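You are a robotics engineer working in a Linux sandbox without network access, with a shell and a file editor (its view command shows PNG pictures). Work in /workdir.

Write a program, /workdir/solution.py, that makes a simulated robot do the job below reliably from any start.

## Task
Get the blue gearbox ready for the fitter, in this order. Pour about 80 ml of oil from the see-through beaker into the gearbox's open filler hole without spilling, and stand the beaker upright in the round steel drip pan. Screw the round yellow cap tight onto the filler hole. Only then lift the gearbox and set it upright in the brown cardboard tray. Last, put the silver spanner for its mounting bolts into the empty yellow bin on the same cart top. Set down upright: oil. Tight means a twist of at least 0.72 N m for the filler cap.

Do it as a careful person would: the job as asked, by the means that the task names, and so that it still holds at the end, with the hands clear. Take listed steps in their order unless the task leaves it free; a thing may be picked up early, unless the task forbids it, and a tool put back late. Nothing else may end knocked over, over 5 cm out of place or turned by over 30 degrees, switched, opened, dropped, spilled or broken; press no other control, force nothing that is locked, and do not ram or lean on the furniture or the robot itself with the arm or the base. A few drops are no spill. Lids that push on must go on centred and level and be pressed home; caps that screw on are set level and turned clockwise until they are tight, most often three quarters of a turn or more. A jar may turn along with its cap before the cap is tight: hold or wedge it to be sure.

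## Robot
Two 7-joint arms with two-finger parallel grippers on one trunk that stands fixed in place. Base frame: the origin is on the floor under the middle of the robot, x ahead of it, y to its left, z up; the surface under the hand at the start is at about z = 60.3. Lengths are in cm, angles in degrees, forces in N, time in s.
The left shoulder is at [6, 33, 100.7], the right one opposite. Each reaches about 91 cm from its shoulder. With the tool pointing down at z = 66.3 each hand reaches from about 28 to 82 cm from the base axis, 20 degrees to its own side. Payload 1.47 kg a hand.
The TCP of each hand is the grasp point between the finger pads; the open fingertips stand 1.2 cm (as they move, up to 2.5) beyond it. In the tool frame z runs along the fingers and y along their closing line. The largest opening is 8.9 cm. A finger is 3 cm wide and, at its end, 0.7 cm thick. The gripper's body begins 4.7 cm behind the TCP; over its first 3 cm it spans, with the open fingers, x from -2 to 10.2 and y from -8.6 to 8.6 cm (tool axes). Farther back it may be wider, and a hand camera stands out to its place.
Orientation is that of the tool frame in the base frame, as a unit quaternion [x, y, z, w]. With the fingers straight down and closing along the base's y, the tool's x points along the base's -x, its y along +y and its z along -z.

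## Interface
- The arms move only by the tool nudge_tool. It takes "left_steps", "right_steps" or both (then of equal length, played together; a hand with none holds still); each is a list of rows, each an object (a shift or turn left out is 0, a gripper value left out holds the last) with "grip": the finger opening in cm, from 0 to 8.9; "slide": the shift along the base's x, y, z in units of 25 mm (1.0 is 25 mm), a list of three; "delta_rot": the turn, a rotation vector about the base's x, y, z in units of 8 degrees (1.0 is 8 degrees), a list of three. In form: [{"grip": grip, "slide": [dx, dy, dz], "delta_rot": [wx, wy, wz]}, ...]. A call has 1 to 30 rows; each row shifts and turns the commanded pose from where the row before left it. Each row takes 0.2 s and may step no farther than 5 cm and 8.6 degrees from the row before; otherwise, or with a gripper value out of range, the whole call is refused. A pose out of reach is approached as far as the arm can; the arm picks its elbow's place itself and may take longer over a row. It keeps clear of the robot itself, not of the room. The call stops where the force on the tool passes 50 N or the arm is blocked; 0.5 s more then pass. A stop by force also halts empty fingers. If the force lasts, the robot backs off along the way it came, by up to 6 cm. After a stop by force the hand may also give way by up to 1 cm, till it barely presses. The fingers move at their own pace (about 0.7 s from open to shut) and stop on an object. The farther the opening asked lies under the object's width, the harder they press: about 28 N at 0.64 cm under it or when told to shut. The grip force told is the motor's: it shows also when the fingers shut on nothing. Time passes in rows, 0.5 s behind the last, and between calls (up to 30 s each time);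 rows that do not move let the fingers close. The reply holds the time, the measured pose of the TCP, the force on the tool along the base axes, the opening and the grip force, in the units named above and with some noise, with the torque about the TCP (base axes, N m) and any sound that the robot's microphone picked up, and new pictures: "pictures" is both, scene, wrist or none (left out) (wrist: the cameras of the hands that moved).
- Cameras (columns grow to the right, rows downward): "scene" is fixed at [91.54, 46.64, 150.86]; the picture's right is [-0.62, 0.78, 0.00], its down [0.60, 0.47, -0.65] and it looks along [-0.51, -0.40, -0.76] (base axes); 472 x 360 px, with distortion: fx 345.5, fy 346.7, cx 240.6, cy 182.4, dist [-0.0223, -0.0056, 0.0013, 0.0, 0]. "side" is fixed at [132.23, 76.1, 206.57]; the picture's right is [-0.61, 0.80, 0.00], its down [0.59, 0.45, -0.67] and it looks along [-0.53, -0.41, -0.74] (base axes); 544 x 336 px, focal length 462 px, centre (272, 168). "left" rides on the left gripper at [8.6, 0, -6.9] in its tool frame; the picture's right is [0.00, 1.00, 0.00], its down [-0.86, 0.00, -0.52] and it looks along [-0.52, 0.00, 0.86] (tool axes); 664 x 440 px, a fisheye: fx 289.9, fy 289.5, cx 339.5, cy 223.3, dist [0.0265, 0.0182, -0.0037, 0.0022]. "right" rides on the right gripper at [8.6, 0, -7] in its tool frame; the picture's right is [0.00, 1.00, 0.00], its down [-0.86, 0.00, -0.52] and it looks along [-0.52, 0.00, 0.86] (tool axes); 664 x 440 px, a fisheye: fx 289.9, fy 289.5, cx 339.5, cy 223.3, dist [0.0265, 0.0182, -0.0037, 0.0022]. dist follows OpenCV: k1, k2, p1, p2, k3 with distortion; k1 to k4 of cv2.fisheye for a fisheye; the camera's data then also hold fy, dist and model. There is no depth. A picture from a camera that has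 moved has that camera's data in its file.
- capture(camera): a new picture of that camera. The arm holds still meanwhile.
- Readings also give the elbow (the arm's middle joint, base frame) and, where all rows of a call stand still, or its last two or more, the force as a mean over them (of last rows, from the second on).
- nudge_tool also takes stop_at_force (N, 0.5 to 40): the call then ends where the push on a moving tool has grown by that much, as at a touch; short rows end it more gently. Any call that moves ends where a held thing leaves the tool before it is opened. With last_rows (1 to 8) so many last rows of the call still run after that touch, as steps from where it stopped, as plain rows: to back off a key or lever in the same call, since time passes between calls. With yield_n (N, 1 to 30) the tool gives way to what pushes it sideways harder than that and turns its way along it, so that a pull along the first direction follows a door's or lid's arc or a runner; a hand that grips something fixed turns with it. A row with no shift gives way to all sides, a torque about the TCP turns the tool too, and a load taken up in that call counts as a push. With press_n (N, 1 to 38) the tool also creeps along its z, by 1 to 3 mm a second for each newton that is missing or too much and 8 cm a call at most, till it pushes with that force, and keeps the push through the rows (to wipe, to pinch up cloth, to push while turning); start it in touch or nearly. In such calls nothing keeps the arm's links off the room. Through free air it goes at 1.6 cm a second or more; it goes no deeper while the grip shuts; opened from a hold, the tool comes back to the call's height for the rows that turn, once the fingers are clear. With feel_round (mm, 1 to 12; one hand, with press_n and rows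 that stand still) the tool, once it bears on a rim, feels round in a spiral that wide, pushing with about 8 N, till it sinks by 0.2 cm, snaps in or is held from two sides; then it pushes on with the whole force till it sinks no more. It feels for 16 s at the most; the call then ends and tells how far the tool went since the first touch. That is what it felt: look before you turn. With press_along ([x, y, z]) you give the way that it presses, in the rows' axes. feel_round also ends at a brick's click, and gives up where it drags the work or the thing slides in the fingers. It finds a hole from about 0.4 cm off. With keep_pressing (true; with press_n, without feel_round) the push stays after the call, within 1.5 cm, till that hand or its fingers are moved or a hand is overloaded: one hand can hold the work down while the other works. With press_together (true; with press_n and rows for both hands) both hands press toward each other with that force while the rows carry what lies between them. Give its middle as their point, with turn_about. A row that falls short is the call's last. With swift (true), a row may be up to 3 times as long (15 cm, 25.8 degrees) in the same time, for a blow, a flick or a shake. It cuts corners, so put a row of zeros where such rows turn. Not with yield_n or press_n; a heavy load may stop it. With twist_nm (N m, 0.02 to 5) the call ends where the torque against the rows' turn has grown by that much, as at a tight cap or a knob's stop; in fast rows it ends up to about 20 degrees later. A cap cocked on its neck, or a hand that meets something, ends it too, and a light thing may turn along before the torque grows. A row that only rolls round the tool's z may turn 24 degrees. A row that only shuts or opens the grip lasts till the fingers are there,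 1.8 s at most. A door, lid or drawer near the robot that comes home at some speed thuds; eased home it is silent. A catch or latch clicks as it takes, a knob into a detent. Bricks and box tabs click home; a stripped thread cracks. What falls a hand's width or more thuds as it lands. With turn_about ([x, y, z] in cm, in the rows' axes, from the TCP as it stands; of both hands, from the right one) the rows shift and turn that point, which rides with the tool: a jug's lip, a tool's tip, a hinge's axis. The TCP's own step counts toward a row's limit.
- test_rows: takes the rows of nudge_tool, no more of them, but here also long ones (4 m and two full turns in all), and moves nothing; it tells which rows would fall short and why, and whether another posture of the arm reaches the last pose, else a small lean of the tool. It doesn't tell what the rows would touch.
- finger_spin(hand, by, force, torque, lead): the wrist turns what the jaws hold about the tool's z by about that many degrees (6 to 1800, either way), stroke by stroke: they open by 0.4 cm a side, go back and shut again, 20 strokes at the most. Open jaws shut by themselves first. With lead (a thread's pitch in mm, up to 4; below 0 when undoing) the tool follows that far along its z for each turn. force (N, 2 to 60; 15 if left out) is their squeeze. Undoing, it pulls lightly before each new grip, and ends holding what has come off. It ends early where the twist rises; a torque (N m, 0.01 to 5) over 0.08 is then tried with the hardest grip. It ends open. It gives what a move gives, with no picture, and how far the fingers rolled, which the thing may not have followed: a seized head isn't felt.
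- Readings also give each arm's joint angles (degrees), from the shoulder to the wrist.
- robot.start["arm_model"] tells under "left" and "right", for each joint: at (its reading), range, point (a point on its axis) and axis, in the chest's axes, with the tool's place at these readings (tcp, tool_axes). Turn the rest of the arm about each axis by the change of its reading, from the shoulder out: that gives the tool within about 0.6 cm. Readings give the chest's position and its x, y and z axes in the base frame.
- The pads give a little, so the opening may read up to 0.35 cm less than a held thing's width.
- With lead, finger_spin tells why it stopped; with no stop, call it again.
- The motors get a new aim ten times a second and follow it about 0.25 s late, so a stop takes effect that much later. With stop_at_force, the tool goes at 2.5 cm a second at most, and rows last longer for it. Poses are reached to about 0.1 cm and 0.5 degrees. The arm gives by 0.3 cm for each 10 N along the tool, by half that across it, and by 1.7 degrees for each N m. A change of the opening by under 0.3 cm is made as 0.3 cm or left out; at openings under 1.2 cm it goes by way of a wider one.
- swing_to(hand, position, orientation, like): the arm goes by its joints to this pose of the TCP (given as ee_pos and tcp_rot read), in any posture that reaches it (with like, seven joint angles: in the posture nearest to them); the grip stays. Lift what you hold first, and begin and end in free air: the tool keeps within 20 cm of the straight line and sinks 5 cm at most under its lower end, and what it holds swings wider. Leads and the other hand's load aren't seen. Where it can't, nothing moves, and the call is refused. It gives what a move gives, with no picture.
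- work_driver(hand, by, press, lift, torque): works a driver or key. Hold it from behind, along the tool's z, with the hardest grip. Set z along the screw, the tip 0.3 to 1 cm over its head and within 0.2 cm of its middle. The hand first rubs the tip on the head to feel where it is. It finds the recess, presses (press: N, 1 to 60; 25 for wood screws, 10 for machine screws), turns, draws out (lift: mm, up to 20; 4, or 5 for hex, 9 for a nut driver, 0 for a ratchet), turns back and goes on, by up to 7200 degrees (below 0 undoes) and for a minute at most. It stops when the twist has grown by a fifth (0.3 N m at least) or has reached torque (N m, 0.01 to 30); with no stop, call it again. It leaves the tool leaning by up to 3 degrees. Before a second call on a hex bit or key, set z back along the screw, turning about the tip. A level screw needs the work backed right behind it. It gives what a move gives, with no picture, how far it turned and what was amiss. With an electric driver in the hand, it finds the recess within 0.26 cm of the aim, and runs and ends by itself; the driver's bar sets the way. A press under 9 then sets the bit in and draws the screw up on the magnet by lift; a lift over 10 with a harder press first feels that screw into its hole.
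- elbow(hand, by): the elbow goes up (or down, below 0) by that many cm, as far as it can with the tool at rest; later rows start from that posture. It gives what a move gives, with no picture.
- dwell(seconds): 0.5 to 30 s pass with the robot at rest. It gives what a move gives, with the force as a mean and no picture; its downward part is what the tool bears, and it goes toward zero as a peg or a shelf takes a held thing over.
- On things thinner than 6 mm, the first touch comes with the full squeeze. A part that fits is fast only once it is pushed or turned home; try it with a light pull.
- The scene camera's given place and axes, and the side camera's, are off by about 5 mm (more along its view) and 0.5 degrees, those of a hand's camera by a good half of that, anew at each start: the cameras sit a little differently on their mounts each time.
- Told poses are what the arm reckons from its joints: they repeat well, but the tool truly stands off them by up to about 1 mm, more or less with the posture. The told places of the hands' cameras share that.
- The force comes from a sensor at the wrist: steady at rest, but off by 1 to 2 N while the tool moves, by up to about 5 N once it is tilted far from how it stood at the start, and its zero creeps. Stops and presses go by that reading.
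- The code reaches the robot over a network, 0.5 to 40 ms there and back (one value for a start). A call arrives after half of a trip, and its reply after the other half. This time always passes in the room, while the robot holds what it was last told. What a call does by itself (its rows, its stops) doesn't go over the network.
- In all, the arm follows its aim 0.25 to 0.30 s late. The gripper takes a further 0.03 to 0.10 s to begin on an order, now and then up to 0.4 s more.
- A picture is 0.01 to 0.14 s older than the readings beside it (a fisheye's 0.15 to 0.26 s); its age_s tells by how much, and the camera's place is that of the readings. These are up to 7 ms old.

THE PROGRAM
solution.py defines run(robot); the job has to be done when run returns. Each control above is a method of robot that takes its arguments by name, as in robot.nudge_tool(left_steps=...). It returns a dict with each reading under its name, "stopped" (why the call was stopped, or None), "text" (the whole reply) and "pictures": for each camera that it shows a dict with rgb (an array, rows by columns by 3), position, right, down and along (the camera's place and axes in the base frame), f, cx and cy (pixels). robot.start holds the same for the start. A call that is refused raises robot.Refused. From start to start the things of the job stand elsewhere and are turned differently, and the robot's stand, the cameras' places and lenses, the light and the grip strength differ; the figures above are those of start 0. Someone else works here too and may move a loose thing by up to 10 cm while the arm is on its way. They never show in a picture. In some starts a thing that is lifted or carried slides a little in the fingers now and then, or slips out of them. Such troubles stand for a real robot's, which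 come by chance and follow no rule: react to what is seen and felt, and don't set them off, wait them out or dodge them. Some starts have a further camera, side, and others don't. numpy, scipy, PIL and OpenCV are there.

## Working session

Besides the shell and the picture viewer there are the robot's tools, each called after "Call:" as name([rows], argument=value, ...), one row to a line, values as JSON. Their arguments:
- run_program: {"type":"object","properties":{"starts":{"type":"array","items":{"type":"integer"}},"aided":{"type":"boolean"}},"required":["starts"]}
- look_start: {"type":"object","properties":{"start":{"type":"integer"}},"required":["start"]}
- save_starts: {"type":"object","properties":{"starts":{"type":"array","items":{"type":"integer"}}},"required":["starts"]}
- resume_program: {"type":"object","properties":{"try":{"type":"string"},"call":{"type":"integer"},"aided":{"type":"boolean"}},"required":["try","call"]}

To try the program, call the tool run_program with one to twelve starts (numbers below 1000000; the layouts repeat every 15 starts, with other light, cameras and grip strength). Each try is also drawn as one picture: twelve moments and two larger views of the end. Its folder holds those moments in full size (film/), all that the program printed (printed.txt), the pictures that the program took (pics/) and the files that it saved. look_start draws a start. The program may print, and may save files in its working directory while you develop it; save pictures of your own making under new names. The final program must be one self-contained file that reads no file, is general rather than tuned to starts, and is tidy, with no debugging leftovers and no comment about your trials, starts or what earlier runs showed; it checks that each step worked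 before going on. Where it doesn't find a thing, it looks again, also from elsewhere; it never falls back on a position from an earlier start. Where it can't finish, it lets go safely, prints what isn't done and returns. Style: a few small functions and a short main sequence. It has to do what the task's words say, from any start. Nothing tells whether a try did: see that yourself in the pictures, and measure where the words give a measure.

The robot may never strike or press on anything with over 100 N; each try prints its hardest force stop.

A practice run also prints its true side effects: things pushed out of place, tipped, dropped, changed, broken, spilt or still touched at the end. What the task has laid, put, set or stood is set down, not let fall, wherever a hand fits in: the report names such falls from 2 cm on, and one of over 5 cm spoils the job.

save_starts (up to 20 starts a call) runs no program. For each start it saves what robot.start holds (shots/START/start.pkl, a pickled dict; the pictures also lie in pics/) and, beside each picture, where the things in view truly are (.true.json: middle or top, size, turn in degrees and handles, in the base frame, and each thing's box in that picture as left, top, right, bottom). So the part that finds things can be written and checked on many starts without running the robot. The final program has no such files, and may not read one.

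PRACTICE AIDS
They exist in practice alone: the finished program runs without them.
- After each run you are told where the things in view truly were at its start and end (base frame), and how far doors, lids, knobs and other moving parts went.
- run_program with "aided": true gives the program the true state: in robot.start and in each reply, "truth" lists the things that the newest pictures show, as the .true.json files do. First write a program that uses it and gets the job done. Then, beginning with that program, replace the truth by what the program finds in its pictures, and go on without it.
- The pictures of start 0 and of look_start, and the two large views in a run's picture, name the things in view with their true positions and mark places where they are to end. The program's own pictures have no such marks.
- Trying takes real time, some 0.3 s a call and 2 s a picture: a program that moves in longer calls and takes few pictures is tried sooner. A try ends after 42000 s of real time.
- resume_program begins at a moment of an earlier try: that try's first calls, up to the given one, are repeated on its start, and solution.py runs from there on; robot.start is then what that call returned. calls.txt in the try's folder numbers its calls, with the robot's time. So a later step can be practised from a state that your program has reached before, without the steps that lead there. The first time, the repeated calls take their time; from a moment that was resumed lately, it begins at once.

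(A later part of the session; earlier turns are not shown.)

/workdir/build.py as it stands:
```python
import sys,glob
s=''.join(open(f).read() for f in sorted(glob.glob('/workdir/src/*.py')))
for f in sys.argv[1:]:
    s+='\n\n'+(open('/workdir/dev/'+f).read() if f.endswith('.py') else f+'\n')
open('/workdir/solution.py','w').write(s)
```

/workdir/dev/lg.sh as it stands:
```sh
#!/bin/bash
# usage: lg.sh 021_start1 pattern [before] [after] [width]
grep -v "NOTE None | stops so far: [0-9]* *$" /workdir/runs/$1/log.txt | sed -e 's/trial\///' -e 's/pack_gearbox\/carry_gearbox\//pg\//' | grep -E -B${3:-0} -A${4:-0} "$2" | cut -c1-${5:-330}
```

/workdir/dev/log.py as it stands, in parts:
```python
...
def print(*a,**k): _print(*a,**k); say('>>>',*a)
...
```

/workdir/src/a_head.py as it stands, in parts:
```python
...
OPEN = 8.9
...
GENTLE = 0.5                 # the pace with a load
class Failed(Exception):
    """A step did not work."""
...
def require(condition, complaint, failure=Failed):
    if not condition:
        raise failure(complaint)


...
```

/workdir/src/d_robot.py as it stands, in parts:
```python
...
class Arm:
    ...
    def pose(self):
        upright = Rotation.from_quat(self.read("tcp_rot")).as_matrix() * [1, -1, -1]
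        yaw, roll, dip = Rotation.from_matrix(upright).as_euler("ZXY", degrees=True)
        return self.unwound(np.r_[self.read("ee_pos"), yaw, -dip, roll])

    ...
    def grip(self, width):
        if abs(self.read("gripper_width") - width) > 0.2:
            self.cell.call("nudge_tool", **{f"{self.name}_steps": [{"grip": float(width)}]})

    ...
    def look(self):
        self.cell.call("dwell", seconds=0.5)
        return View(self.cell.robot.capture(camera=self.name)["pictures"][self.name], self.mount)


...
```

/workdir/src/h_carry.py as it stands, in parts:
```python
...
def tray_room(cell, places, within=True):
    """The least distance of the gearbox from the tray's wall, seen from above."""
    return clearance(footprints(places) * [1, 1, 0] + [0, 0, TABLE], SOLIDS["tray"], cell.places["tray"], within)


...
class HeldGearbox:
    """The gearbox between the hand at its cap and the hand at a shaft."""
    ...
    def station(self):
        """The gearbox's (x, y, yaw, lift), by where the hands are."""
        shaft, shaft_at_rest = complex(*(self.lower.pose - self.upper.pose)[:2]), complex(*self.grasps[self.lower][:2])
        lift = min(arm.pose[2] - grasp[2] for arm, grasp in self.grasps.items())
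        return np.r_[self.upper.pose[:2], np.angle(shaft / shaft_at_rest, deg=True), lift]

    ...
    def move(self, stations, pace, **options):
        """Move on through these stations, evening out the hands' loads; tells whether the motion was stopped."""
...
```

Call:
resume_program(try="028_start54", call=286, aided=true)

```text
start 54: the program ran to its end; ended at 479 s after 5 calls; force stops 0; side effects: kit tray was pushed out of place; picture: runs/033_start54/film.png
truly, at the start (base frame, cm): oil beaker middle [47.5, 14.3, 66.3], turned -7.0 degrees; worm gearbox middle [44.4, -6.7, 66.2], turned -177.0 degrees; wash beaker top [30.9, 19.0, 60.7], turned -90.0 degrees; kit tray top [67.3, -14.9, 60.7], turned -87.0 degrees; spanner middle [46.1, 30.0, 60.7], turned 76.0 degrees; parts bin middle [73.1, 24.1, 66.8], turned -44.0 degrees; filler cap middle [51.9, -23.0, 61.1], turned -90.0 degrees; cleaning pan middle [30.9, 19.0, 63.3], turned -90.0 degrees
truly, at the end (base frame, cm): oil beaker middle [47.5, 14.3, 66.3], turned -7.0 degrees; worm gearbox middle [40.3, -11.2, 66.2], turned -176.0 degrees; wash beaker top [30.9, 19.0, 60.7], turned -90.0 degrees; kit tray top [78.0, -19.4, 60.7], turned -94.0 degrees; spanner middle [46.1, 30.0, 60.7], turned 76.0 degrees; parts bin middle [73.1, 24.1, 66.8], turned -44.0 degrees
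truly, parts that move: tool cart first drawer slides from 0 (shut) to 460 (open) mm: 0 at the start, 0 to 0 on the way, 0 at the end; tool cart second drawer slides from 0 (shut) to 460 (open) mm: 0 at the start, 0 to 0 on the way, 0 at the end
The job is done.
real 45 calls 5 pics 0
```

```bash
cd /workdir; cut -c1-200 runs/033_start54/log.txt; cat > dev/x7.py <<'EOF'
_haul=HeldGearbox.haul; GB=[0]
def haul(self,stations):
    if GB[0] or stations[0][3]<5: return _haul(self,stations)
    GB[0]=1; rng=np.random.default_rng(int(abs(self.upper.pose[0])*1000))
    gaps=np.array([tray_room(self.cell,s[:3],False) for s in stations])
    near=np.nonzero(gaps<1)[0]
    k=int(rng.choice(near[:max(2*len(near)//3,1)]))+1; arm=self.upper
    for leg in (stations[:1],stations[:1],stations[1:k]):
        if len(leg): require(not self.move(leg,GENTLE),'natural stop')
    print('LOSE cap',k,'of',len(stations),'tray gap %.1f'%tray_room(self.cell,self.station()[:3],False))
    arm.grip(OPEN); [a.look() for a in self.grasps]; print('  then',RAW['gearbox'],TRUTH['tray'])
    raise Failed('lost')
HeldGearbox.haul=haul
_land=HeldGearbox.land
def land(self):
    o=_land(self); [a.look() for a in self.grasps]; print('  landed',o,RAW['gearbox']['centre'],RAW['gearbox']['tilt'],TRUTH['tray']); return o
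HeldGearbox.land=land
STEPS=[s for s in STEPS if s[1] not in (pour_oil,stow_spanner)]
EOF
python3 build.py log.py x7.py
```

```text
#1 t470 r5 get_clear/let_go/grip  | L1 [29.6 -9.1 81.2 4.1 33.8 0.3] F[-0.1 -0.1 -0.2] T[0.0 -0.05 0.03] w8.76 g0.1 q[89 39 -9 100 140 -46 -65]
#2 t470 r4 get_clear/rise  | L2 [29.6 -9.1 81.2 4.1 33.8 0.3] F[0.1 -0.2 0.0] T[0.02 -0.02 0.04] w8.76 g0.1 q[89 39 -9 100 140 -46 -65]
#3 t472 r7 get_clear/rise  | L4 [32.6 -0.9 86.3 4.1 33.8 0.3] F[0.0 -0.2 -0.2] T[0.02 -0.05 0.03] w8.76 g0.0 q[86 21 -12 119 135 -43 -66]
#4 t475 r11 get_clear/park/swing swing_to | R0 [38.0 -50.0 100.0 -0.2 -0.1 -0.0] F[-0.4 -1.0 -0.8] T[0.15 -0.07 0.0] w8.88 g0.0 q[-27 -22 0 133 0 69 -28]
#5 t479 r18 get_clear/park/swing swing_to | L0 [38.0 50.0 100.0 -0.2 -0.1 0.1] F[-0.2 0.3 0.1] T[-0.02 -0.03 0.02] w8.76 g0.0 q[-27 -22 -1 133 -1 69 -28]
>>> The job is done.
>>> real 45 calls 5 pics 0
```

Call:
run_program(starts=[30,31,33,34,35,37,38,39,41,42], aided=true)

```text
start 30: the program ran to its end; ended at 570 s after 295 calls; force stops 0; side effects: gearbox was dragged, not carried; picture: runs/034_start30/film.png
truly, at the start (base frame, cm): oil beaker middle [49.2, -0.6, 66.3], turned 167.0 degrees; worm gearbox middle [30.9, -9.0, 66.2], turned -124.0 degrees; wash beaker top [25.1, 26.7, 60.7], turned 8.0 degrees; kit tray top [66.8, 1.7, 60.7], turned 85.0 degrees; spanner middle [42.0, 22.0, 60.7], turned 90.0 degrees; parts bin middle [65.4, 30.6, 66.8], turned -90.0 degrees; filler cap middle [50.0, -20.4, 61.1], turned -90.0 degrees; kit tray middle [66.8, 1.7, 62.8], turned 85.0 degrees; cleaning pan middle [25.1, 26.7, 63.3], turned 8.0 degrees
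truly, at the end (base frame, cm): oil beaker middle [49.2, -0.6, 66.3], turned 167.0 degrees; worm gearbox middle [36.1, -1.5, 66.2], turned -125.0 degrees; wash beaker top [25.1, 26.7, 60.7], turned 8.0 degrees; kit tray top [66.8, 1.7, 60.7], turned 85.0 degrees; spanner middle [42.0, 22.0, 60.7], turned 90.0 degrees; parts bin middle [65.4, 30.6, 66.8], turned -90.0 degrees
truly, parts that move: tool cart first drawer slides from 0 (shut) to 460 (open) mm: 0 at the start, 0 to 0 on the way, 0 at the end; tool cart second drawer slides from 0 (shut) to 460 (open) mm: 0 at the start, 0 to 0 on the way, 0 at the end
Could not set up the cameras: the left camera's views of the gearbox do not agree
Could not set the gearbox in the tray: there is no room to carry the gearbox
Could not set the gearbox in the tray: there is no room to carry the gearbox
Could not set the gearbox in the tray: there is no room to carry the gearbox
Could not set the gearbox in the tray: there is no room to carry the gearbox
Could not set the gearbox in the tray: there is no room to carry the gearbox
Could not set the gearbox in the tray: there is no room to carry the gearbox
Could not set the gearbox in the tray: there is no room to carry the gearbox
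Could not set the gearbox in the tray: there is no room to carry the gearbox
Not done: set the gearbox in the tray
real 2566 calls 295 pics 81

start 31: the program ran to its end; ended at 374 s after 184 calls; force stops 0; side effects: gearbox/cap is still touched; picture: runs/034_start31/film.png
truly, at the start (base frame, cm): oil beaker middle [42.4, 8.6, 66.3], turned -176.0 degrees; worm gearbox middle [43.1, -7.4, 66.2], turned 175.0 degrees; wash beaker top [30.4, 19.0, 60.7], turned -90.0 degrees; kit tray top [72.9, -2.5, 60.7], turned 76.0 degrees; spanner middle [42.5, 29.0, 60.7], turned 97.0 degrees; parts bin middle [72.4, 31.7, 66.8], turned -163.0 degrees
truly, at the end (base frame, cm): oil beaker middle [42.4, 8.6, 66.3], turned -176.0 degrees; worm gearbox middle [54.6, -20.8, 66.2], turned -2.0 degrees; wash beaker top [30.4, 19.0, 60.7], turned -90.0 degrees; kit tray top [72.9, -2.5, 60.7], turned 76.0 degrees; spanner middle [42.5, 29.0, 60.7], turned 97.0 degrees; parts bin middle [72.4, 31.7, 66.8], turned -163.0 degrees; filler cap middle [52.5, -23.4, 72.0], turned -76.0 degrees; kit tray middle [72.9, -2.5, 62.8], turned 76.0 degrees; tool cart first drawer middle [66.2, 7.0, 47.5], slid to 0.0 (shut 0.0, open 46.0)
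truly, parts that move: tool cart first drawer slides from 0 (shut) to 460 (open) mm: 0 at the start, 0 to 0 on the way, 0 at the end
Could not set up the cameras: the left camera's views of the gearbox do not agree
Could not screw the cap on: the cap does not sit on the neck
Could not screw the cap on: the right arm fell short of its aim
Could not screw the cap on: the right arm fell short of its aim
Could not screw the cap on: the right arm fell short of its aim
Could not screw the cap on: the right arm fell short of its aim
Could not screw the cap on: the right arm fell short of its aim
Could not screw the cap on: the right arm fell short of its aim
Could not screw the cap on: the right arm fell short of its aim
Could not get the hands clear: the right arm fell short of its aim
Could not get the hands clear: the right arm fell short of its aim
Could not get the hands clear: the right arm fell short of its aim
Could not get the hands clear: the right arm fell short of its aim
Could not get the hands clear: the right arm fell short of its aim
Could not get the hands clear: the right arm fell short of its aim
Could not get the hands clear: the right arm fell short of its aim
Could not get the hands clear: the right arm fell short of its aim
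Not done: screw the cap on; tighten the cap; set the gearbox in the tray
real 1920 calls 184 pics 36

start 33: the program ran to its end; ended at 678 s after 385 calls; force stops 0; side effects: kit tray was pushed out of place; picture: runs/034_start33/film.png
truly, at the start (base frame, cm): oil beaker middle [72.3, 22.2, 66.3], turned -15.0 degrees; worm gearbox middle [38.3, 5.4, 66.2], turned -1.0 degrees; wash beaker top [37.6, 26.9, 60.7], turned -88.0 degrees; kit tray top [64.6, 2.6, 60.7], turned 180.0 degrees; spanner middle [47.1, 36.5, 60.7], turned 1.0 degrees; parts bin middle [75.4, 37.9, 66.8], turned -90.0 degrees; filler cap middle [60.0, -13.1, 61.1], turned -90.0 degrees; cleaning pan middle [37.6, 26.9, 63.3], turned -88.0 degrees; kit tray middle [64.6, 2.6, 62.8], turned 180.0 degrees
truly, at the end (base frame, cm): oil beaker middle [72.3, 22.2, 66.3], turned -15.0 degrees; worm gearbox middle [36.9, 9.5, 69.2], turned -20.0 degrees; wash beaker top [37.6, 26.9, 60.7], turned -88.0 degrees; kit tray top [52.1, -2.3, 60.6], turned 145.0 degrees; spanner middle [47.1, 36.5, 60.7], turned 1.0 degrees; parts bin middle [75.4, 37.9, 66.8], turned -90.0 degrees; cleaning pan middle [37.6, 26.9, 63.3], turned -88.0 degrees
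truly, parts that move: tool cart first drawer slides from 0 (shut) to 460 (open) mm: 0 at the start, 0 to 0 on the way, 0 at the end; tool cart second drawer slides from 0 (shut) to 460 (open) mm: 0 at the start, 0 to 0 on the way, 0 at the end
LOSE cap 5 of 8 tray gap -4.9
  then {'name': 'worm gearbox', 'centre': [52.5, 3.7, 72.6], 'size': [21.0, 16.6, 11.8], 'yaw': -8.0, 'tilt': 12, 'foot_top_z': [64.6, 80.6]} [ 64.6   2.6 180. ]
  landed [36.39  3.08 -1.44  6.93] [36.8, 5.8, 71.4] 35 [ 53.   -2.3 148. ]
Could not set the gearbox in the tray: lost
Could not set the gearbox in the tray: not found: gearbox
Could not set the gearbox in the tray: not found: gearbox
Could not set the gearbox in the tray: not found: gearbox
Could not set the gearbox in the tray: not found: gearbox
Could not set the gearbox in the tray: not found: gearbox
Could not set the gearbox in the tray: not found: gearbox
Could not set the gearbox in the tray: not found: gearbox
Not done: set the gearbox in the tray
real 2368 calls 385 pics 112

start 34: the program ran to its end; ended at 541 s after 332 calls; force stops 0; side effects: none; picture: runs/034_start34/film.png
truly, at the start (base frame, cm): oil beaker middle [51.1, 5.7, 66.3], turned -124.0 degrees; worm gearbox middle [30.3, -4.4, 66.2], turned -18.0 degrees; wash beaker top [27.8, 34.6, 60.7], turned -106.0 degrees; kit tray top [73.1, -8.0, 60.7], turned -90.0 degrees; spanner middle [46.7, 25.8, 60.7], turned 95.0 degrees; parts bin middle [71.5, 28.0, 66.8], turned -90.0 degrees; filler cap middle [56.1, -23.0, 61.1], turned -90.0 degrees
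truly, at the end (base frame, cm): oil beaker middle [51.2, 5.8, 66.3], turned -121.0 degrees; worm gearbox middle [73.2, -7.8, 66.6], turned -89.0 degrees; wash beaker top [27.8, 34.6, 60.7], turned -106.0 degrees; kit tray top [73.2, -7.9, 60.7], turned -90.0 degrees; spanner middle [46.7, 25.8, 60.7], turned 95.0 degrees; parts bin middle [71.5, 28.0, 66.8], turned -90.0 degrees; cleaning pan middle [27.8, 34.6, 63.3], turned -106.0 degrees
truly, parts that move: tool cart first drawer slides from 0 (shut) to 460 (open) mm: 0 at the start, 0 to 0 on the way, 0 at the end; tool cart second drawer slides from 0 (shut) to 460 (open) mm: 0 at the start, 0 to 0 on the way, 0 at the end
LOSE cap 11 of 14 tray gap -4.9
  then {'name': 'worm gearbox', 'centre': [63.1, -6.5, 72.0], 'size': [21.0, 16.6, 11.8], 'yaw': 67.0, 'tilt': 6, 'foot_top_z': [64.7, 79.3]} [ 73.1  -8.  -90. ]
  landed [ 27.53  -6.45 -17.77   4.76] [30.5, -6.9, 68.7] 15 [ 73.2  -8.  -90. ]
Could not set the gearbox in the tray: lost
  landed [ 70.48  -5.98 -89.78   0.5 ] [73.2, -7.9, 66.6] 0 [ 73.2  -7.9 -90. ]
The job is done.
real 1586 calls 332 pics 78

start 35: the program ran to its end; ended at 477 s after 291 calls; force stops 0; side effects: none; picture: runs/034_start35/film.png
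truly, at the start (base frame, cm): oil beaker middle [55.0, 16.7, 66.3], turned -90.0 degrees; worm gearbox middle [47.8, -1.1, 66.2], turned 80.0 degrees; wash beaker top [31.5, 31.6, 60.7], turned -71.0 degrees; kit tray top [76.1, 2.1, 60.7], turned 66.0 degrees; spanner middle [45.0, 24.8, 60.7], turned -102.0 degrees; parts bin middle [70.4, 32.7, 66.8], turned -90.0 degrees; filler cap middle [55.0, -18.3, 61.1], turned -90.0 degrees
truly, at the end (base frame, cm): oil beaker middle [55.0, 16.7, 66.3], turned -90.0 degrees; worm gearbox middle [75.6, 1.3, 66.6], turned 70.0 degrees; wash beaker top [31.5, 31.6, 60.7], turned -71.0 degrees; kit tray top [76.0, 1.9, 60.7], turned 66.0 degrees; spanner middle [45.0, 24.8, 60.7], turned -102.0 degrees; parts bin middle [70.4, 32.7, 66.8], turned -90.0 degrees; cleaning pan middle [31.5, 31.6, 63.3], turned -71.0 degrees
truly, parts that move: tool cart first drawer slides from 0 (shut) to 460 (open) mm: 0 at the start, 0 to 0 on the way, 0 at the end; tool cart second drawer slides from 0 (shut) to 460 (open) mm: 0 at the start, 0 to 0 on the way, 0 at the end
  landed [52.01 -3.28 75.51  0.05] [49.9, -0.6, 66.3] 0 [76.1  2.1 66. ]
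LOSE cap 6 of 8 tray gap -4.9
  then {'name': 'worm gearbox', 'centre': [68.5, 1.4, 71.6], 'size': [21.0, 16.6, 11.8], 'yaw': 65.0, 'tilt': 20, 'foot_top_z': [61.7, 81.6]} [76.  2. 66.]
  landed [77.58 -1.22 72.51  0.82] [75.6, 1.3, 66.6] 0 [76.   1.9 66. ]
Could not set the gearbox in the tray: lost
The job is done.
real 1262 calls 291 pics 72

start 37: the program ran to its end; ended at 674 s after 372 calls; force stops 0; side effects: kit tray was pushed out of place; gearbox was dropped, not set down; picture: runs/034_start37/film.png
truly, at the start (base frame, cm): oil beaker middle [80.2, 19.1, 66.3], turned 3.0 degrees; worm gearbox middle [33.7, -7.0, 66.2], turned -170.0 degrees; wash beaker top [31.5, 40.3, 60.7], turned -137.0 degrees; kit tray top [77.2, -11.6, 60.7], turned 103.0 degrees; spanner middle [39.4, 14.3, 60.7], turned 17.0 degrees; parts bin middle [68.4, 34.8, 66.8], turned -92.0 degrees; filler cap middle [58.7, -18.0, 61.1], turned -90.0 degrees
truly, at the end (base frame, cm): oil beaker middle [80.2, 19.1, 66.3], turned 3.0 degrees; worm gearbox middle [59.7, -5.1, 66.2], turned 130.0 degrees; wash beaker top [31.5, 40.3, 60.7], turned -137.0 degrees; kit tray top [83.1, -11.1, 60.7], turned 95.0 degrees; spanner middle [39.4, 14.3, 60.7], turned 17.0 degrees; parts bin middle [68.4, 34.8, 66.8], turned -92.0 degrees; cleaning pan middle [31.5, 40.3, 63.3], turned -137.0 degrees
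truly, parts that move: tool cart first drawer slides from 0 (shut) to 460 (open) mm: 0 at the start, 0 to 0 on the way, 0 at the end; tool cart second drawer slides from 0 (shut) to 460 (open) mm: 0 at the start, 0 to 0 on the way, 0 at the end
  landed [ 53.15  -7.61 142.79  -0.02] [49.9, -8.6, 66.2] 0 [ 77.2 -11.6 103. ]
LOSE cap 3 of 8 tray gap -2.9
  then {'name': 'worm gearbox', 'centre': [59.7, -5.1, 66.2], 'size': [21.0, 16.6, 11.8], 'yaw': 130.0, 'tilt': 0, 'foot_top_z': [60.3, 72.1]} [ 83.1 -11.1  95. ]
  landed [ 53.14  -7.64 143.91  -0.06] [59.7, -5.1, 66.2] 0 [ 83.1 -11.1  95. ]
Could not set the gearbox in the tray: lost
Could not set the gearbox in the tray: there is no room to carry the gearbox
Could not set the gearbox in the tray: there is no room to carry the gearbox
Could not set the gearbox in the tray: there is no room to carry the gearbox
Could not set the gearbox in the tray: there is no room to carry the gearbox
Could not set the gearbox in the tray: there is no room to carry the gearbox
Could not set the gearbox in the tray: there is no room to carry the gearbox
Could not set the gearbox in the tray: there is no room to carry the gearbox
Not done: set the gearbox in the tray
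real 2321 calls 372 pics 96

start 38: the program ran to its end; ended at 501 s after 304 calls; force stops 0; side effects: none; picture: runs/034_start38/film.png
truly, at the start (base frame, cm): oil beaker middle [65.4, 11.7, 66.3], turned 43.0 degrees; worm gearbox middle [43.4, -19.2, 66.2], turned -47.0 degrees; wash beaker top [33.8, 29.7, 60.7], turned -83.0 degrees; kit tray top [78.5, -8.0, 60.7], turned -90.0 degrees; spanner middle [45.9, 19.2, 60.7], turned 175.0 degrees; parts bin middle [76.9, 28.0, 66.8], turned -90.0 degrees; cleaning pan middle [33.8, 29.7, 63.3], turned -83.0 degrees
truly, at the end (base frame, cm): oil beaker middle [65.4, 11.7, 66.3], turned 43.0 degrees; worm gearbox middle [80.6, -8.0, 66.6], turned -89.0 degrees; wash beaker top [33.8, 29.7, 60.7], turned -83.0 degrees; kit tray top [80.6, -8.0, 60.7], turned -90.0 degrees; spanner middle [45.9, 19.2, 60.7], turned 175.0 degrees; parts bin middle [76.9, 28.0, 66.8], turned -90.0 degrees; cleaning pan middle [33.8, 29.7, 63.3], turned -83.0 degrees
truly, parts that move: tool cart first drawer slides from 0 (shut) to 460 (open) mm: 0 at the start, 0 to 0 on the way, 0 at the end; tool cart second drawer slides from 0 (shut) to 460 (open) mm: 0 at the start, 0 to 0 on the way, 0 at the end
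LOSE cap 9 of 11 tray gap -4.9
  then {'name': 'worm gearbox', 'centre': [71.8, -10.3, 72.4], 'size': [21.0, 16.6, 11.8], 'yaw': -81.0, 'tilt': 8, 'foot_top_z': [64.9, 79.9]} [ 78.5  -8.  -90. ]
  landed [ 55.84 -13.54 -64.37  -0.02] [67.3, -16.0, 66.3] 1 [ 80.4  -8.4 -91. ]
Could not set the gearbox in the tray: lost
  landed [ 78.03  -6.09 -91.05   0.49] [80.8, -8.0, 66.7] 0 [ 80.6  -8.  -90. ]
The job is done.
real 1494 calls 304 pics 74

start 39: the program ran to its end; ended at 411 s after 233 calls; force stops 0; side effects: gearbox/cap tipped; picture: runs/034_start39/film.png
truly, at the start (base frame, cm): oil beaker middle [47.5, 14.3, 66.3], turned -7.0 degrees; worm gearbox middle [44.4, -6.7, 66.2], turned -177.0 degrees; wash beaker top [30.9, 19.0, 60.7], turned -90.0 degrees; kit tray top [67.3, -14.9, 60.7], turned -87.0 degrees; spanner middle [46.1, 30.0, 60.7], turned 76.0 degrees; parts bin middle [73.1, 24.1, 66.8], turned -44.0 degrees; cleaning pan middle [30.9, 19.0, 63.3], turned -90.0 degrees; filler cap middle [51.9, -23.0, 61.1], turned -90.0 degrees
truly, at the end (base frame, cm): oil beaker middle [47.5, 14.3, 66.3], turned -7.0 degrees; worm gearbox middle [44.4, -6.7, 66.2], turned -177.0 degrees; wash beaker top [30.9, 19.0, 60.7], turned -90.0 degrees; kit tray top [67.3, -14.9, 60.7], turned -87.0 degrees; spanner middle [46.1, 30.0, 60.7], turned 76.0 degrees; parts bin middle [73.1, 24.1, 66.8], turned -44.0 degrees
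truly, parts that move: tool cart first drawer slides from 0 (shut) to 460 (open) mm: 0 at the start, 0 to 0 on the way, 0 at the end
Could not screw the cap on: a move was stopped: stopped in row 8 (right hand): the held thing left the tool; the commanded pose is now the measured one
Could not screw the cap on: not found: cap
Could not screw the cap on: not found: cap
Could not screw the cap on: not found: cap
Could not screw the cap on: not found: cap
Could not screw the cap on: not found: cap
Could not screw the cap on: not found: cap
Could not screw the cap on: not found: cap
Not done: screw the cap on; tighten the cap; set the gearbox in the tray
real 1024 calls 233 pics 78

start 41: the program ran to its end; ended at 515 s after 309 calls; force stops 0; side effects: none; picture: runs/034_start41/film.png
truly, at the start (base frame, cm): oil beaker middle [56.9, 35.4, 66.3], turned -167.0 degrees; worm gearbox middle [37.8, -13.0, 66.2], turned 2.0 degrees; wash beaker top [30.9, 21.2, 60.7], turned 56.0 degrees; kit tray top [72.5, -9.4, 60.7], turned -99.0 degrees; spanner middle [45.7, 21.0, 60.7], turned -104.0 degrees; parts bin middle [75.8, 28.6, 66.8], turned -8.0 degrees; cleaning pan middle [30.9, 21.2, 63.3], turned 56.0 degrees; filler cap middle [55.0, -16.6, 61.1], turned -90.0 degrees
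truly, at the end (base frame, cm): oil beaker middle [56.9, 35.4, 66.3], turned -167.0 degrees; worm gearbox middle [73.1, -9.8, 66.6], turned -97.0 degrees; wash beaker top [30.9, 21.2, 60.7], turned 56.0 degrees; kit tray top [73.3, -9.6, 60.7], turned -97.0 degrees; spanner middle [45.7, 21.0, 60.7], turned -104.0 degrees; parts bin middle [75.8, 28.6, 66.8], turned -8.0 degrees
truly, parts that move: tool cart first drawer slides from 0 (shut) to 460 (open) mm: 0 at the start, 0 to 0 on the way, 0 at the end; tool cart second drawer slides from 0 (shut) to 460 (open) mm: 0 at the start, 0 to 0 on the way, 0 at the end
LOSE cap 7 of 12 tray gap -1.5
  then {'name': 'worm gearbox', 'centre': [59.7, -10.8, 69.7], 'size': [21.0, 16.6, 11.8], 'yaw': -61.0, 'tilt': 22, 'foot_top_z': [60.3, 79.1]} [ 73.3  -9.7 -97. ]
  landed [ 35.63 -15.82   2.53   0.71] [38.0, -12.0, 66.2] 0 [ 73.3  -9.7 -97. ]
Could not set the gearbox in the tray: lost
  landed [ 70.78  -7.53 -97.01   0.39] [73.3, -9.7, 66.6] 0 [ 73.3  -9.6 -97. ]
The job is done.
real 1391 calls 309 pics 74

start 42: the program ran to its end; ended at 793 s after 448 calls; force stops 0; side effects: none; picture: runs/034_start42/film.png
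truly, at the start (base frame, cm): oil beaker middle [66.7, 3.5, 66.3], turned 9.0 degrees; worm gearbox middle [40.2, -24.4, 66.2], turned 179.0 degrees; wash beaker top [39.0, 16.8, 60.7], turned 12.0 degrees; kit tray top [82.0, -13.0, 60.7], turned -90.0 degrees; spanner middle [57.5, 22.4, 60.7], turned 76.0 degrees; parts bin middle [80.4, 23.0, 66.8], turned -90.0 degrees; cleaning pan middle [39.0, 16.8, 63.3], turned 12.0 degrees
truly, at the end (base frame, cm): oil beaker middle [66.7, 3.5, 66.3], turned 9.0 degrees; worm gearbox middle [81.6, -13.3, 67.0], turned -86.0 degrees; wash beaker top [39.0, 16.8, 60.7], turned 12.0 degrees; kit tray top [81.9, -12.8, 60.7], turned -89.0 degrees; spanner middle [57.5, 22.4, 60.7], turned 76.0 degrees; parts bin middle [80.4, 23.0, 66.8], turned -90.0 degrees
truly, parts that move: tool cart first drawer slides from 0 (shut) to 460 (open) mm: 0 at the start, 0 to 0 on the way, 0 at the end; tool cart second drawer slides from 0 (shut) to 460 (open) mm: 0 at the start, 0 to 0 on the way, 0 at the end
  landed [ 57.26 -17.27 -90.     0.42] [60.2, -19.2, 66.7] 4 [ 82. -13. -90.]
LOSE cap 5 of 7 tray gap -4.9
  then {'name': 'worm gearbox', 'centre': [75.2, -15.2, 72.3], 'size': [21.0, 16.6, 11.8], 'yaw': -92.0, 'tilt': 6, 'foot_top_z': [65.2, 79.4]} [ 82. -13. -90.]
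  landed [ 79.13 -10.79 -88.09   3.14] [82.4, -13.3, 66.8] 39 [ 81.9 -12.8 -90. ]
Could not set the gearbox in the tray: lost
Could not set the gearbox in the tray: not found: gearbox
Could not set the gearbox in the tray: not found: gearbox
Could not set the gearbox in the tray: not found: gearbox
Could not set the gearbox in the tray: not found: gearbox
Could not set the gearbox in the tray: not found: gearbox
Could not set the gearbox in the tray: not found: gearbox
Could not set the gearbox in the tray: not found: gearbox
Not done: set the gearbox in the tray
real 2870 calls 448 pics 124
```

```bash
cd /workdir; dev/lg.sh 034_start31 "fit_cap|>>> Could not screw|get_clear|TRUTH|FIND_HELD|NOTE" 0 0 250 | grep -v "^--" | head -90
```

```text
#1 t3 r6 get_clear/park/swing swing_to | L0 [38.0 50.0 100.0 0.2 -0.0 -0.2] F[-0.1 -0.1 -0.2] T[0.01 -0.02 -0.01] w8.88 g0.0 q[-26 -22 -1 133 0 69 -27]
#2 t6 r5 get_clear/park/swing swing_to | R0 [38.0 -50.0 100.0 -0.3 0.1 0.1] F[-0.5 0.1 0.3] T[-0.03 -0.06 0.0] w8.88 g0.1 q[-27 -22 -1 133 0 69 -28]
   TRUTH gearbox [ 45.43  -4.89 175.  ] -> [ 42.23 -11.09 175.  ] z 66.2
#89 t172 r13 fit_cap/set_cap_on/approach/travel  | R12 [51.6 -22.8 86.3 -46.2 -0.3 -0.2] F[0.2 0.6 0.6] T[-0.09 0.03 0.01] w8.88 g0.0 q[11 8 2 126 0 47 59]
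  FIND cap fit_cap/set_cap_on/approach/relocate/find v27 z86 err [ 0.07 -0.05  0.  ] sure 2.22 next 0.56 (0.3s)
#92 t179 r27 fit_cap/set_cap_on/approach  | R19 [51.5 -23.0 72.6 -49.8 -0.1 -0.0] F[0.4 0.4 0.2] T[-0.06 0.06 0.01] w8.88 g0.0 q[12 26 1 129 0 26 62]
  REFINE cap fit_cap/set_cap_on/approach/in_place/refine v28 z73 err [0.03 0.   0.  ] share 0.82
#95 t183 r10 fit_cap/set_cap_on/approach  | R7 [51.5 -23.0 67.5 -50.3 0.3 0.1] F[0.2 0.3 0.2] T[-0.05 0.03 0.0] w8.88 g0.0 q[13 34 0 128 -1 18 63]
  REFINE cap fit_cap/set_cap_on/approach/in_place/refine v29 z67 err [ 0.06 -0.03  0.  ] share 0.88
#98 t187 r11 fit_cap/set_cap_on/approach  | R7 [51.4 -23.0 62.5 -49.8 -0.0 0.1] F[0.3 0.3 0.3] T[-0.05 0.04 0.01] w8.88 g0.1 q[12 42 0 125 0 13 62]
  REFINE cap fit_cap/set_cap_on/approach/in_place/refine v30 z63 err [0.02 0.01 0.  ] share 0.85
#101 t190 r6 fit_cap/set_cap_on/approach  | R5 [51.4 -23.0 62.5 -51.6 -0.2 0.1] F[0.2 0.4 0.3] T[-0.06 0.03 0.02] w8.88 g0.0 q[12 42 0 125 0 13 64]
#102 t191 r7 fit_cap/set_cap_on/take_up/grip  | R1 [51.4 -23.0 62.5 -51.6 -0.3 0.0] F[0.3 0.6 0.3] T[-0.09 0.04 0.01] w6.4 g27.8 q[12 42 0 124 0 13 64]
#103 t193 r7 fit_cap/set_cap_on/take_up  | R4 [51.4 -22.9 64.5 -51.6 -0.3 0.0] F[0.3 0.3 0.3] T[-0.04 0.04 0.0] w6.4 g28.5 q[13 39 0 126 1 15 64]
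#104 t195 r11 fit_cap/set_cap_on/approach/travel/rise  | R8 [51.4 -23.0 86.4 -51.6 -0.1 -0.0] F[0.2 0.2 0.1] T[-0.03 0.03 0.0] w6.4 g27.6 q[13 7 -1 127 0 46 64]
#105 t200 r26 fit_cap/set_cap_on/approach/travel  | R23 [46.8 -17.1 86.3 61.4 -0.1 -0.1] F[0.4 0.2 0.0] T[-0.03 0.06 0.0] w6.4 g28.0 q[13 2 8 133 -1 45 -40]
#106 t205 r26 fit_cap/set_cap_on/approach/travel  | R23 [42.1 -11.1 86.3 174.5 -0.2 0.2] F[0.3 0.3 0.1] T[-0.05 0.04 0.0] w6.4 g28.1 q[17 0 14 136 0 44 -143]
  FIND gearbox fit_cap/set_cap_on/approach/relocate/find v31 z86 err [-0.13  0.04  1.12] sure 2.25 next 0.78 (0.5s)
#109 t208 r12 fit_cap/set_cap_on/approach  | R5 [42.2 -11.1 83.2 175.9 0.2 -0.1] F[0.4 0.3 0.2] T[-0.05 0.05 0.0] w6.4 g27.9 q[17 4 14 137 -1 39 -144]
  REFINE gearbox fit_cap/set_cap_on/approach/in_place/refine v32 z83 err [-0.14  0.06  0.93] share 0.85
#112 t212 r11 fit_cap/set_cap_on/approach  | R6 [42.1 -11.1 79.2 175.9 0.2 -0.1] F[0.5 0.2 0.2] T[-0.03 0.08 0.0] w6.4 g27.4 q[17 10 14 139 -4 32 -142]
  REFINE gearbox fit_cap/set_cap_on/approach/in_place/refine v33 z79 err [-0.14  0.03  0.81] share 0.76
#115 t215 r9 fit_cap/set_cap_on/approach  | R4 [42.1 -11.0 76.6 175.9 -0.2 0.2] F[0.3 0.3 0.2] T[-0.04 0.03 0.0] w6.4 g27.6 q[18 14 13 139 -7 28 -139]
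  REFINE gearbox fit_cap/set_cap_on/approach/in_place/refine v34 z77 err [-0.14  0.07  1.34] share 0.66
#118 t217 r6 fit_cap/set_cap_on/approach  | R2 [42.1 -11.0 76.6 176.3 -0.2 0.2] F[0.5 0.2 0.0] T[-0.04 0.08 0.01] w6.4 g27.7 q[18 14 13 139 -7 28 -140]
  FIT fit_cap/set_cap_on/find_held_cap/fit_outline (array([0.01, 0.06, 0.69]), array([0.97], dtype=float32))
   FIND_HELD_CAP [0.01 0.06 0.69]
#121 t219 r7 fit_cap/set_cap_on  | R3 [42.1 -11.0 75.0 176.4 0.2 -0.1] F[0.2 0.2 0.0] T[-0.03 0.03 0.01] w6.4 g28.1 q[18 16 13 139 -8 26 -140]
#122 t222 r15 fit_cap/set_cap_on/touch_down  | R15 [42.2 -11.2 73.1 176.1 0.1 -1.6] F[3.1 -0.9 -6.9] T[0.83 -0.07 0.01] w6.36 g27.8 q[17 20 13 139 -8 21 -140]
   NOTE stopped in row 12 (right hand): the force on the tool changed by as much as was asked; the commanded pose now lies on the row's line, as far along as the tool got | stopped in row 12 (right hand): the force on the tool changed by as much as w
>>> Could not screw the cap on: the cap does not sit on the neck
#123 t224 r20 get_clear/let_go/travel/rise  | R9 [42.0 -11.2 86.4 176.4 0.4 -0.3] F[-0.1 0.2 -21.8] T[0.32 -0.32 0.0] w6.32 g26.6 q[15 -1 16 136 1 45 -146]
#124 t230 r64 get_clear/let_go/travel  | R23 [44.4 -14.1 86.6 119.9 0.1 0.2] F[0.0 0.0 -21.7] T[-0.06 -0.42 0.0] w6.36 g27.1 q[12 0 14 134 0 45 -94]
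#125 t236 r47 get_clear/let_go/travel  | R23 [46.7 -17.0 86.6 62.7 -0.7 0.0] F[0.1 0.3 -21.5] T[-0.43 -0.21 0.0] w6.32 g26.8 q[10 2 11 132 -1 46 -40]
#126 t241 r48 get_clear/let_go/travel  | R23 [49.2 -20.0 86.6 5.6 -1.0 0.1] F[0.7 0.1 -21.5] T[-0.45 0.28 -0.01] w6.32 g27.0 q[9 5 8 129 -1 47 12]
#127 t247 r48 get_clear/let_go/travel  | R23 [51.4 -23.0 86.6 -51.3 -0.6 -0.6] F[0.3 0.1 -21.3] T[-0.06 0.48 -0.01] w6.32 g26.5 q[9 7 3 126 0 48 64]
#128 t250 r16 get_clear/let_go/set_down  | R11 [52.0 -22.6 73.0 -51.7 0.9 0.7] F[-12.5 1.1 23.1] T[-0.64 0.48 -0.01] w6.28 g26.9 q[11 25 1 129 -3 25 67]
>>> Could not screw the cap on: the right arm fell short of its aim
#129 t252 r16 get_clear/let_go/travel/rise  | R9 [51.5 -23.0 84.0 -51.8 -0.4 0.2] F[0.3 0.4 -21.6] T[-0.01 0.41 0.0] w6.28 g25.9 q[10 10 3 128 0 42 64]
#130 t254 r13 get_clear/let_go/travel/rise  | R6 [54.5 -31.0 86.2 -52.0 -0.5 0.2] F[0.3 0.1 -21.4] T[-0.01 0.45 0.0] w6.28 g25.7 q[4 11 -1 122 1 47 53]
#131 t256 r13 get_clear/let_go/travel  | R6 [51.4 -23.0 86.4 -51.4 -0.2 -0.1] F[0.5 0.4 -21.4] T[-0.03 0.48 0.0] w6.28 g26.5 q[10 7 3 126 0 46 64]
#132 t259 r15 get_clear/let_go/set_down  | R11 [52.1 -22.8 72.9 -51.4 0.9 0.7] F[-10.8 -1.0 20.1] T[-0.45 0.6 -0.1] w6.28 g26.6 q[11 26 1 129 -2 25 66]
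>>> Could not screw the cap on: the right arm fell short of its aim
#133 t261 r12 get_clear/let_go/travel/rise  | R9 [51.5 -23.0 84.0 -51.4 -0.3 0.0] F[0.2 0.1 -21.4] T[0.03 0.42 0.0] w6.28 g26.0 q[10 10 2 128 0 43 64]
#134 t263 r12 get_clear/let_go/travel/rise  | R6 [54.4 -31.0 86.2 -51.4 -0.3 0.0] F[0.3 0.2 -21.5] T[0.03 0.42 0.0] w6.28 g26.4 q[4 11 -2 122 1 47 53]
#135 t264 r13 get_clear/let_go/travel  | R6 [51.5 -23.0 86.4 -51.4 -0.3 0.0] F[0.8 0.1 -21.5] T[0.08 0.46 0.02] w6.28 g26.0 q[10 7 2 127 0 46 64]
#136 t267 r14 get_clear/let_go/set_down  | R11 [52.0 -22.9 72.8 -51.4 1.0 0.6] F[-11.7 -1.5 20.9] T[-0.46 0.6 -0.08] w6.32 g26.6 q[12 26 1 129 -2 25 66]
>>> Could not screw the cap on: the right arm fell short of its aim
#137 t270 r13 get_clear/let_go/travel/rise  | R9 [51.4 -23.1 84.0 -51.8 -0.3 0.0] F[0.0 -0.1 -21.8] T[0.03 0.44 0.0] w6.32 g26.2 q[11 10 2 128 0 42 64]
#138 t271 r14 get_clear/let_go/travel/rise  | R6 [54.4 -31.1 86.2 -51.8 -0.3 0.0] F[0.5 0.3 -21.8] T[0.01 0.45 0.0] w6.32 g26.4 q[5 10 -2 122 1 47 53]
#139 t273 r12 get_clear/let_go/travel  | R6 [51.4 -23.0 86.4 -51.8 -0.3 0.0] F[0.5 0.4 -21.4] T[-0.01 0.45 0.0] w6.32 g25.5 q[11 7 2 127 0 46 64]
#140 t276 r14 get_clear/let_go/set_down  | R11 [52.1 -22.8 72.8 -51.4 0.8 0.8] F[-10.6 -0.3 20.2] T[-0.38 0.58 -0.07] w6.32 g26.7 q[12 26 1 129 -2 25 65]
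>>> Could not screw the cap on: the right arm fell short of its aim
#141 t278 r12 get_clear/let_go/travel/rise  | R10 [51.5 -23.0 84.1 -51.3 -0.2 0.1] F[0.5 0.2 -21.6] T[0.0 0.46 0.0] w6.32 g25.8 q[11 10 1 128 0 43 64]
#142 t280 r10 get_clear/let_go/travel/rise  | R6 [54.4 -30.9 86.2 -51.3 -0.4 0.1] F[0.5 0.8 -21.4] T[-0.04 0.44 0.01] w6.32 g25.6 q[5 11 -3 122 1 47 53]
#143 t282 r11 get_clear/let_go/travel  | R6 [51.5 -23.0 86.3 -51.3 -0.3 0.1] F[0.3 -0.2 -21.5] T[0.06 0.41 0.01] w6.32 g25.9 q[11 7 1 127 0 46 64]
#144 t284 r18 get_clear/let_go/set_down  | R11 [52.0 -22.9 72.8 -51.9 1.0 0.9] F[-11.0 -1.9 19.0] T[-0.42 0.56 -0.07] w6.32 g26.7 q[12 26 0 129 -2 24 66]
>>> Could not screw the cap on: the right arm fell short of its aim
#145 t287 r13 get_clear/let_go/travel/rise  | R10 [51.4 -23.0 84.1 -52.0 0.1 -0.1] F[0.2 0.3 -21.7] T[-0.01 0.41 0.0] w6.32 g26.3 q[12 9 1 128 0 43 64]
#146 t289 r10 get_clear/let_go/travel/rise  | R6 [54.3 -31.0 86.2 -52.0 -0.1 -0.1] F[0.2 0.2 -21.6] T[-0.03 0.39 -0.01] w6.32 g26.3 q[6 10 -3 122 1 47 54]
#147 t291 r9 get_clear/let_go/travel  | R6 [51.5 -23.1 86.4 -51.4 -0.3 0.1] F[0.4 0.2 -21.6] T[-0.04 0.4 0.0] w6.32 g26.3 q[11 7 1 127 0 46 64]
#148 t293 r11 get_clear/let_go/set_down  | R11 [52.0 -22.8 72.7 -51.6 0.9 1.1] F[-12.4 -2.2 19.0] T[-0.15 0.24 -0.03] w6.32 g26.6 q[12 26 0 129 -1 24 65]
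>>> Could not screw the cap on: the right arm fell short of its aim
#149 t296 r12 get_clear/let_go/travel/rise  | R10 [51.4 -23.0 84.1 -51.4 -0.2 -0.2] F[0.4 0.4 -21.9] T[-0.01 0.38 0.0] w6.32 g25.4 q[12 10 0 128 0 43 64]
#150 t298 r9 get_clear/let_go/travel/rise  | R6 [54.4 -30.9 86.2 -51.4 -0.2 -0.4] F[0.4 0.2 -21.5] T[0.01 0.34 0.02] w6.32 g26.5 q[6 11 -4 122 1 48 53]
#151 t299 r13 get_clear/let_go/travel  | R6 [51.5 -23.1 86.4 -51.7 -0.4 0.2] F[0.3 0.3 -21.7] T[0.0 0.41 0.0] w6.32 g26.0 q[12 7 0 127 0 46 64]
#152 t302 r15 get_clear/let_go/set_down  | R11 [52.0 -22.8 72.7 -51.8 0.7 1.1] F[-9.7 -3.0 18.1] T[-0.31 0.58 -0.03] w6.32 g26.8 q[11 26 2 129 -2 24 66]
>>> Could not screw the cap on: the right arm fell short of its aim
#153 t305 r13 get_clear/let_go/travel/rise  | R10 [51.4 -23.0 84.1 -51.6 -0.0 0.1] F[0.2 0.2 -21.8] T[0.0 0.4 -0.01] w6.32 g26.5 q[10 9 2 128 0 42 64]
#154 t306 r13 get_clear/let_go/travel/rise  | R6 [54.4 -30.9 86.2 -51.6 -0.0 0.1] F[0.3 0.3 -21.6] T[-0.01 0.39 0.01] w6.32 g26.1 q[4 10 -2 122 1 47 54]
#155 t308 r12 get_clear/let_go/travel  | R6 [51.5 -23.0 86.3 -51.6 -0.2 -0.2] F[0.3 0.1 -21.7] T[0.01 0.4 0.01] w6.32 g26.3 q[10 7 2 126 0 46 64]
#156 t311 r16 get_clear/let_go/set_down  | R11 [52.0 -22.9 72.7 -51.7 0.5 1.1] F[-11.1 -2.2 18.5] T[-0.29 0.5 -0.07] w6.32 g26.8 q[11 26 1 129 -1 24 65]
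#157 t314 r12 get_clear/let_go/travel/rise  | R10 [51.4 -23.0 84.2 -51.6 -0.5 0.2] F[0.3 0.0 -21.7] T[0.02 0.39 0.01] w6.32 g26.5 q[10 9 2 128 0 43 64]
#158 t315 r9 get_clear/let_go/travel/rise  | R6 [54.4 -31.0 86.3 -51.7 -0.6 0.2] F[0.3 0.1 -21.8] T[-0.01 0.41 0.0] w6.32 g26.4 q[4 10 -2 122 1 47 53]
#159 t317 r12 get_clear/let_go/travel  | R6 [51.4 -22.9 86.3 -51.7 -0.3 0.0] F[0.1 0.5 -21.4] T[0.0 0.39 0.01] w6.32 g26.2 q[10 7 2 127 0 46 64]
#160 t320 r13 get_clear/let_go/set_down  | R11 [52.0 -22.9 72.7 -51.7 0.8 0.9] F[-11.1 -3.0 16.9] T[-0.12 0.31 -0.03] w6.32 g26.4 q[11 26 1 129 -2 24 66]
#161 t323 r22 get_clear/let_go/travel/rise  | R10 [51.4 -23.2 84.2 -51.7 -0.0 -0.3] F[0.2 0.0 -21.6] T[0.01 0.4 0.0] w6.32 g26.4 q[11 9 1 128 0 43 64]
#162 t326 r17 get_clear/let_go/travel/rise  | R6 [54.4 -31.0 86.3 -51.7 -0.2 -0.2] F[0.1 0.3 -21.5] T[-0.02 0.37 0.01] w6.32 g25.9 q[5 10 -3 122 1 48 54]
#163 t327 r10 get_clear/let_go/travel  | R6 [51.4 -23.0 86.3 -51.3 -0.2 0.2] F[0.2 0.1 -21.7] T[0.01 0.42 0.01] w6.32 g26.7 q[11 7 2 127 0 46 64]
#164 t330 r17 get_clear/let_go/set_down  | R11 [52.0 -22.9 72.7 -51.4 0.6 1.1] F[-13.3 -1.4 21.3] T[-0.26 0.38 -0.07] w6.32 g26.2 q[12 26 1 129 -1 24 65]
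#165 t333 r12 get_clear/let_go/travel/rise  | R10 [51.5 -23.1 84.2 -51.7 -0.1 -0.0] F[0.1 0.2 -21.7] T[-0.01 0.37 0.01] w6.32 g26.2 q[12 9 1 128 0 43 64]
#166 t334 r9 get_clear/let_go/travel/rise  | R6 [54.4 -31.0 86.3 -51.7 -0.3 0.0] F[-0.1 0.0 -21.6] T[0.0 0.37 0.0] w6.32 g26.0 q[5 10 -3 122 1 47 53]
#167 t336 r10 get_clear/let_go/travel  | R6 [51.4 -23.1 86.2 -51.7 -0.3 0.0] F[0.4 0.2 -21.6] T[-0.02 0.39 0.01] w6.32 g25.7 q[11 7 1 127 0 46 64]
#168 t339 r14 get_clear/let_go/set_down  | R11 [52.0 -22.8 72.6 -51.8 0.8 1.0] F[-10.2 -0.2 16.5] T[-0.26 0.64 -0.06] w6.32 g26.4 q[10 26 2 129 -3 24 67]
#169 t341 r14 get_clear/let_go/travel/rise  | R10 [51.4 -23.0 84.2 -51.7 -0.3 0.0] F[0.1 0.0 -21.6] T[0.01 0.4 0.0] w6.32 g26.5 q[9 9 3 128 -1 43 65]
#170 t343 r9 get_clear/let_go/travel/rise  | R6 [54.4 -31.0 86.3 -51.7 -0.3 0.0] F[0.3 0.2 -21.7] T[-0.02 0.39 0.01] w6.32 g26.5 q[3 10 -1 122 0 47 54]
#171 t345 r10 get_clear/let_go/travel  | R6 [51.5 -23.0 86.3 -51.7 -0.1 -0.0] F[0.1 0.1 -21.6] T[0.0 0.39 0.01] w6.32 g26.5 q[9 7 3 127 0 46 64]
#172 t348 r14 get_clear/let_go/set_down  | R11 [52.1 -22.8 72.6 -51.3 0.6 0.8] F[-10.0 -2.0 16.1] T[-0.22 0.34 -0.06] w6.32 g26.8 q[10 26 2 129 -2 24 66]
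#173 t350 r15 get_clear/let_go/travel/rise  | R10 [51.5 -23.0 84.2 -51.2 -0.3 -0.1] F[0.3 0.0 -21.9] T[0.01 0.41 0.0] w6.32 g26.2 q[10 10 3 128 0 43 64]
#174 t352 r12 get_clear/let_go/travel/rise  | R6 [54.4 -31.0 86.2 -51.2 -0.4 -0.2] F[0.4 0.2 -21.6] T[-0.03 0.42 0.01] w6.32 g26.0 q[4 11 -2 122 1 48 53]
```

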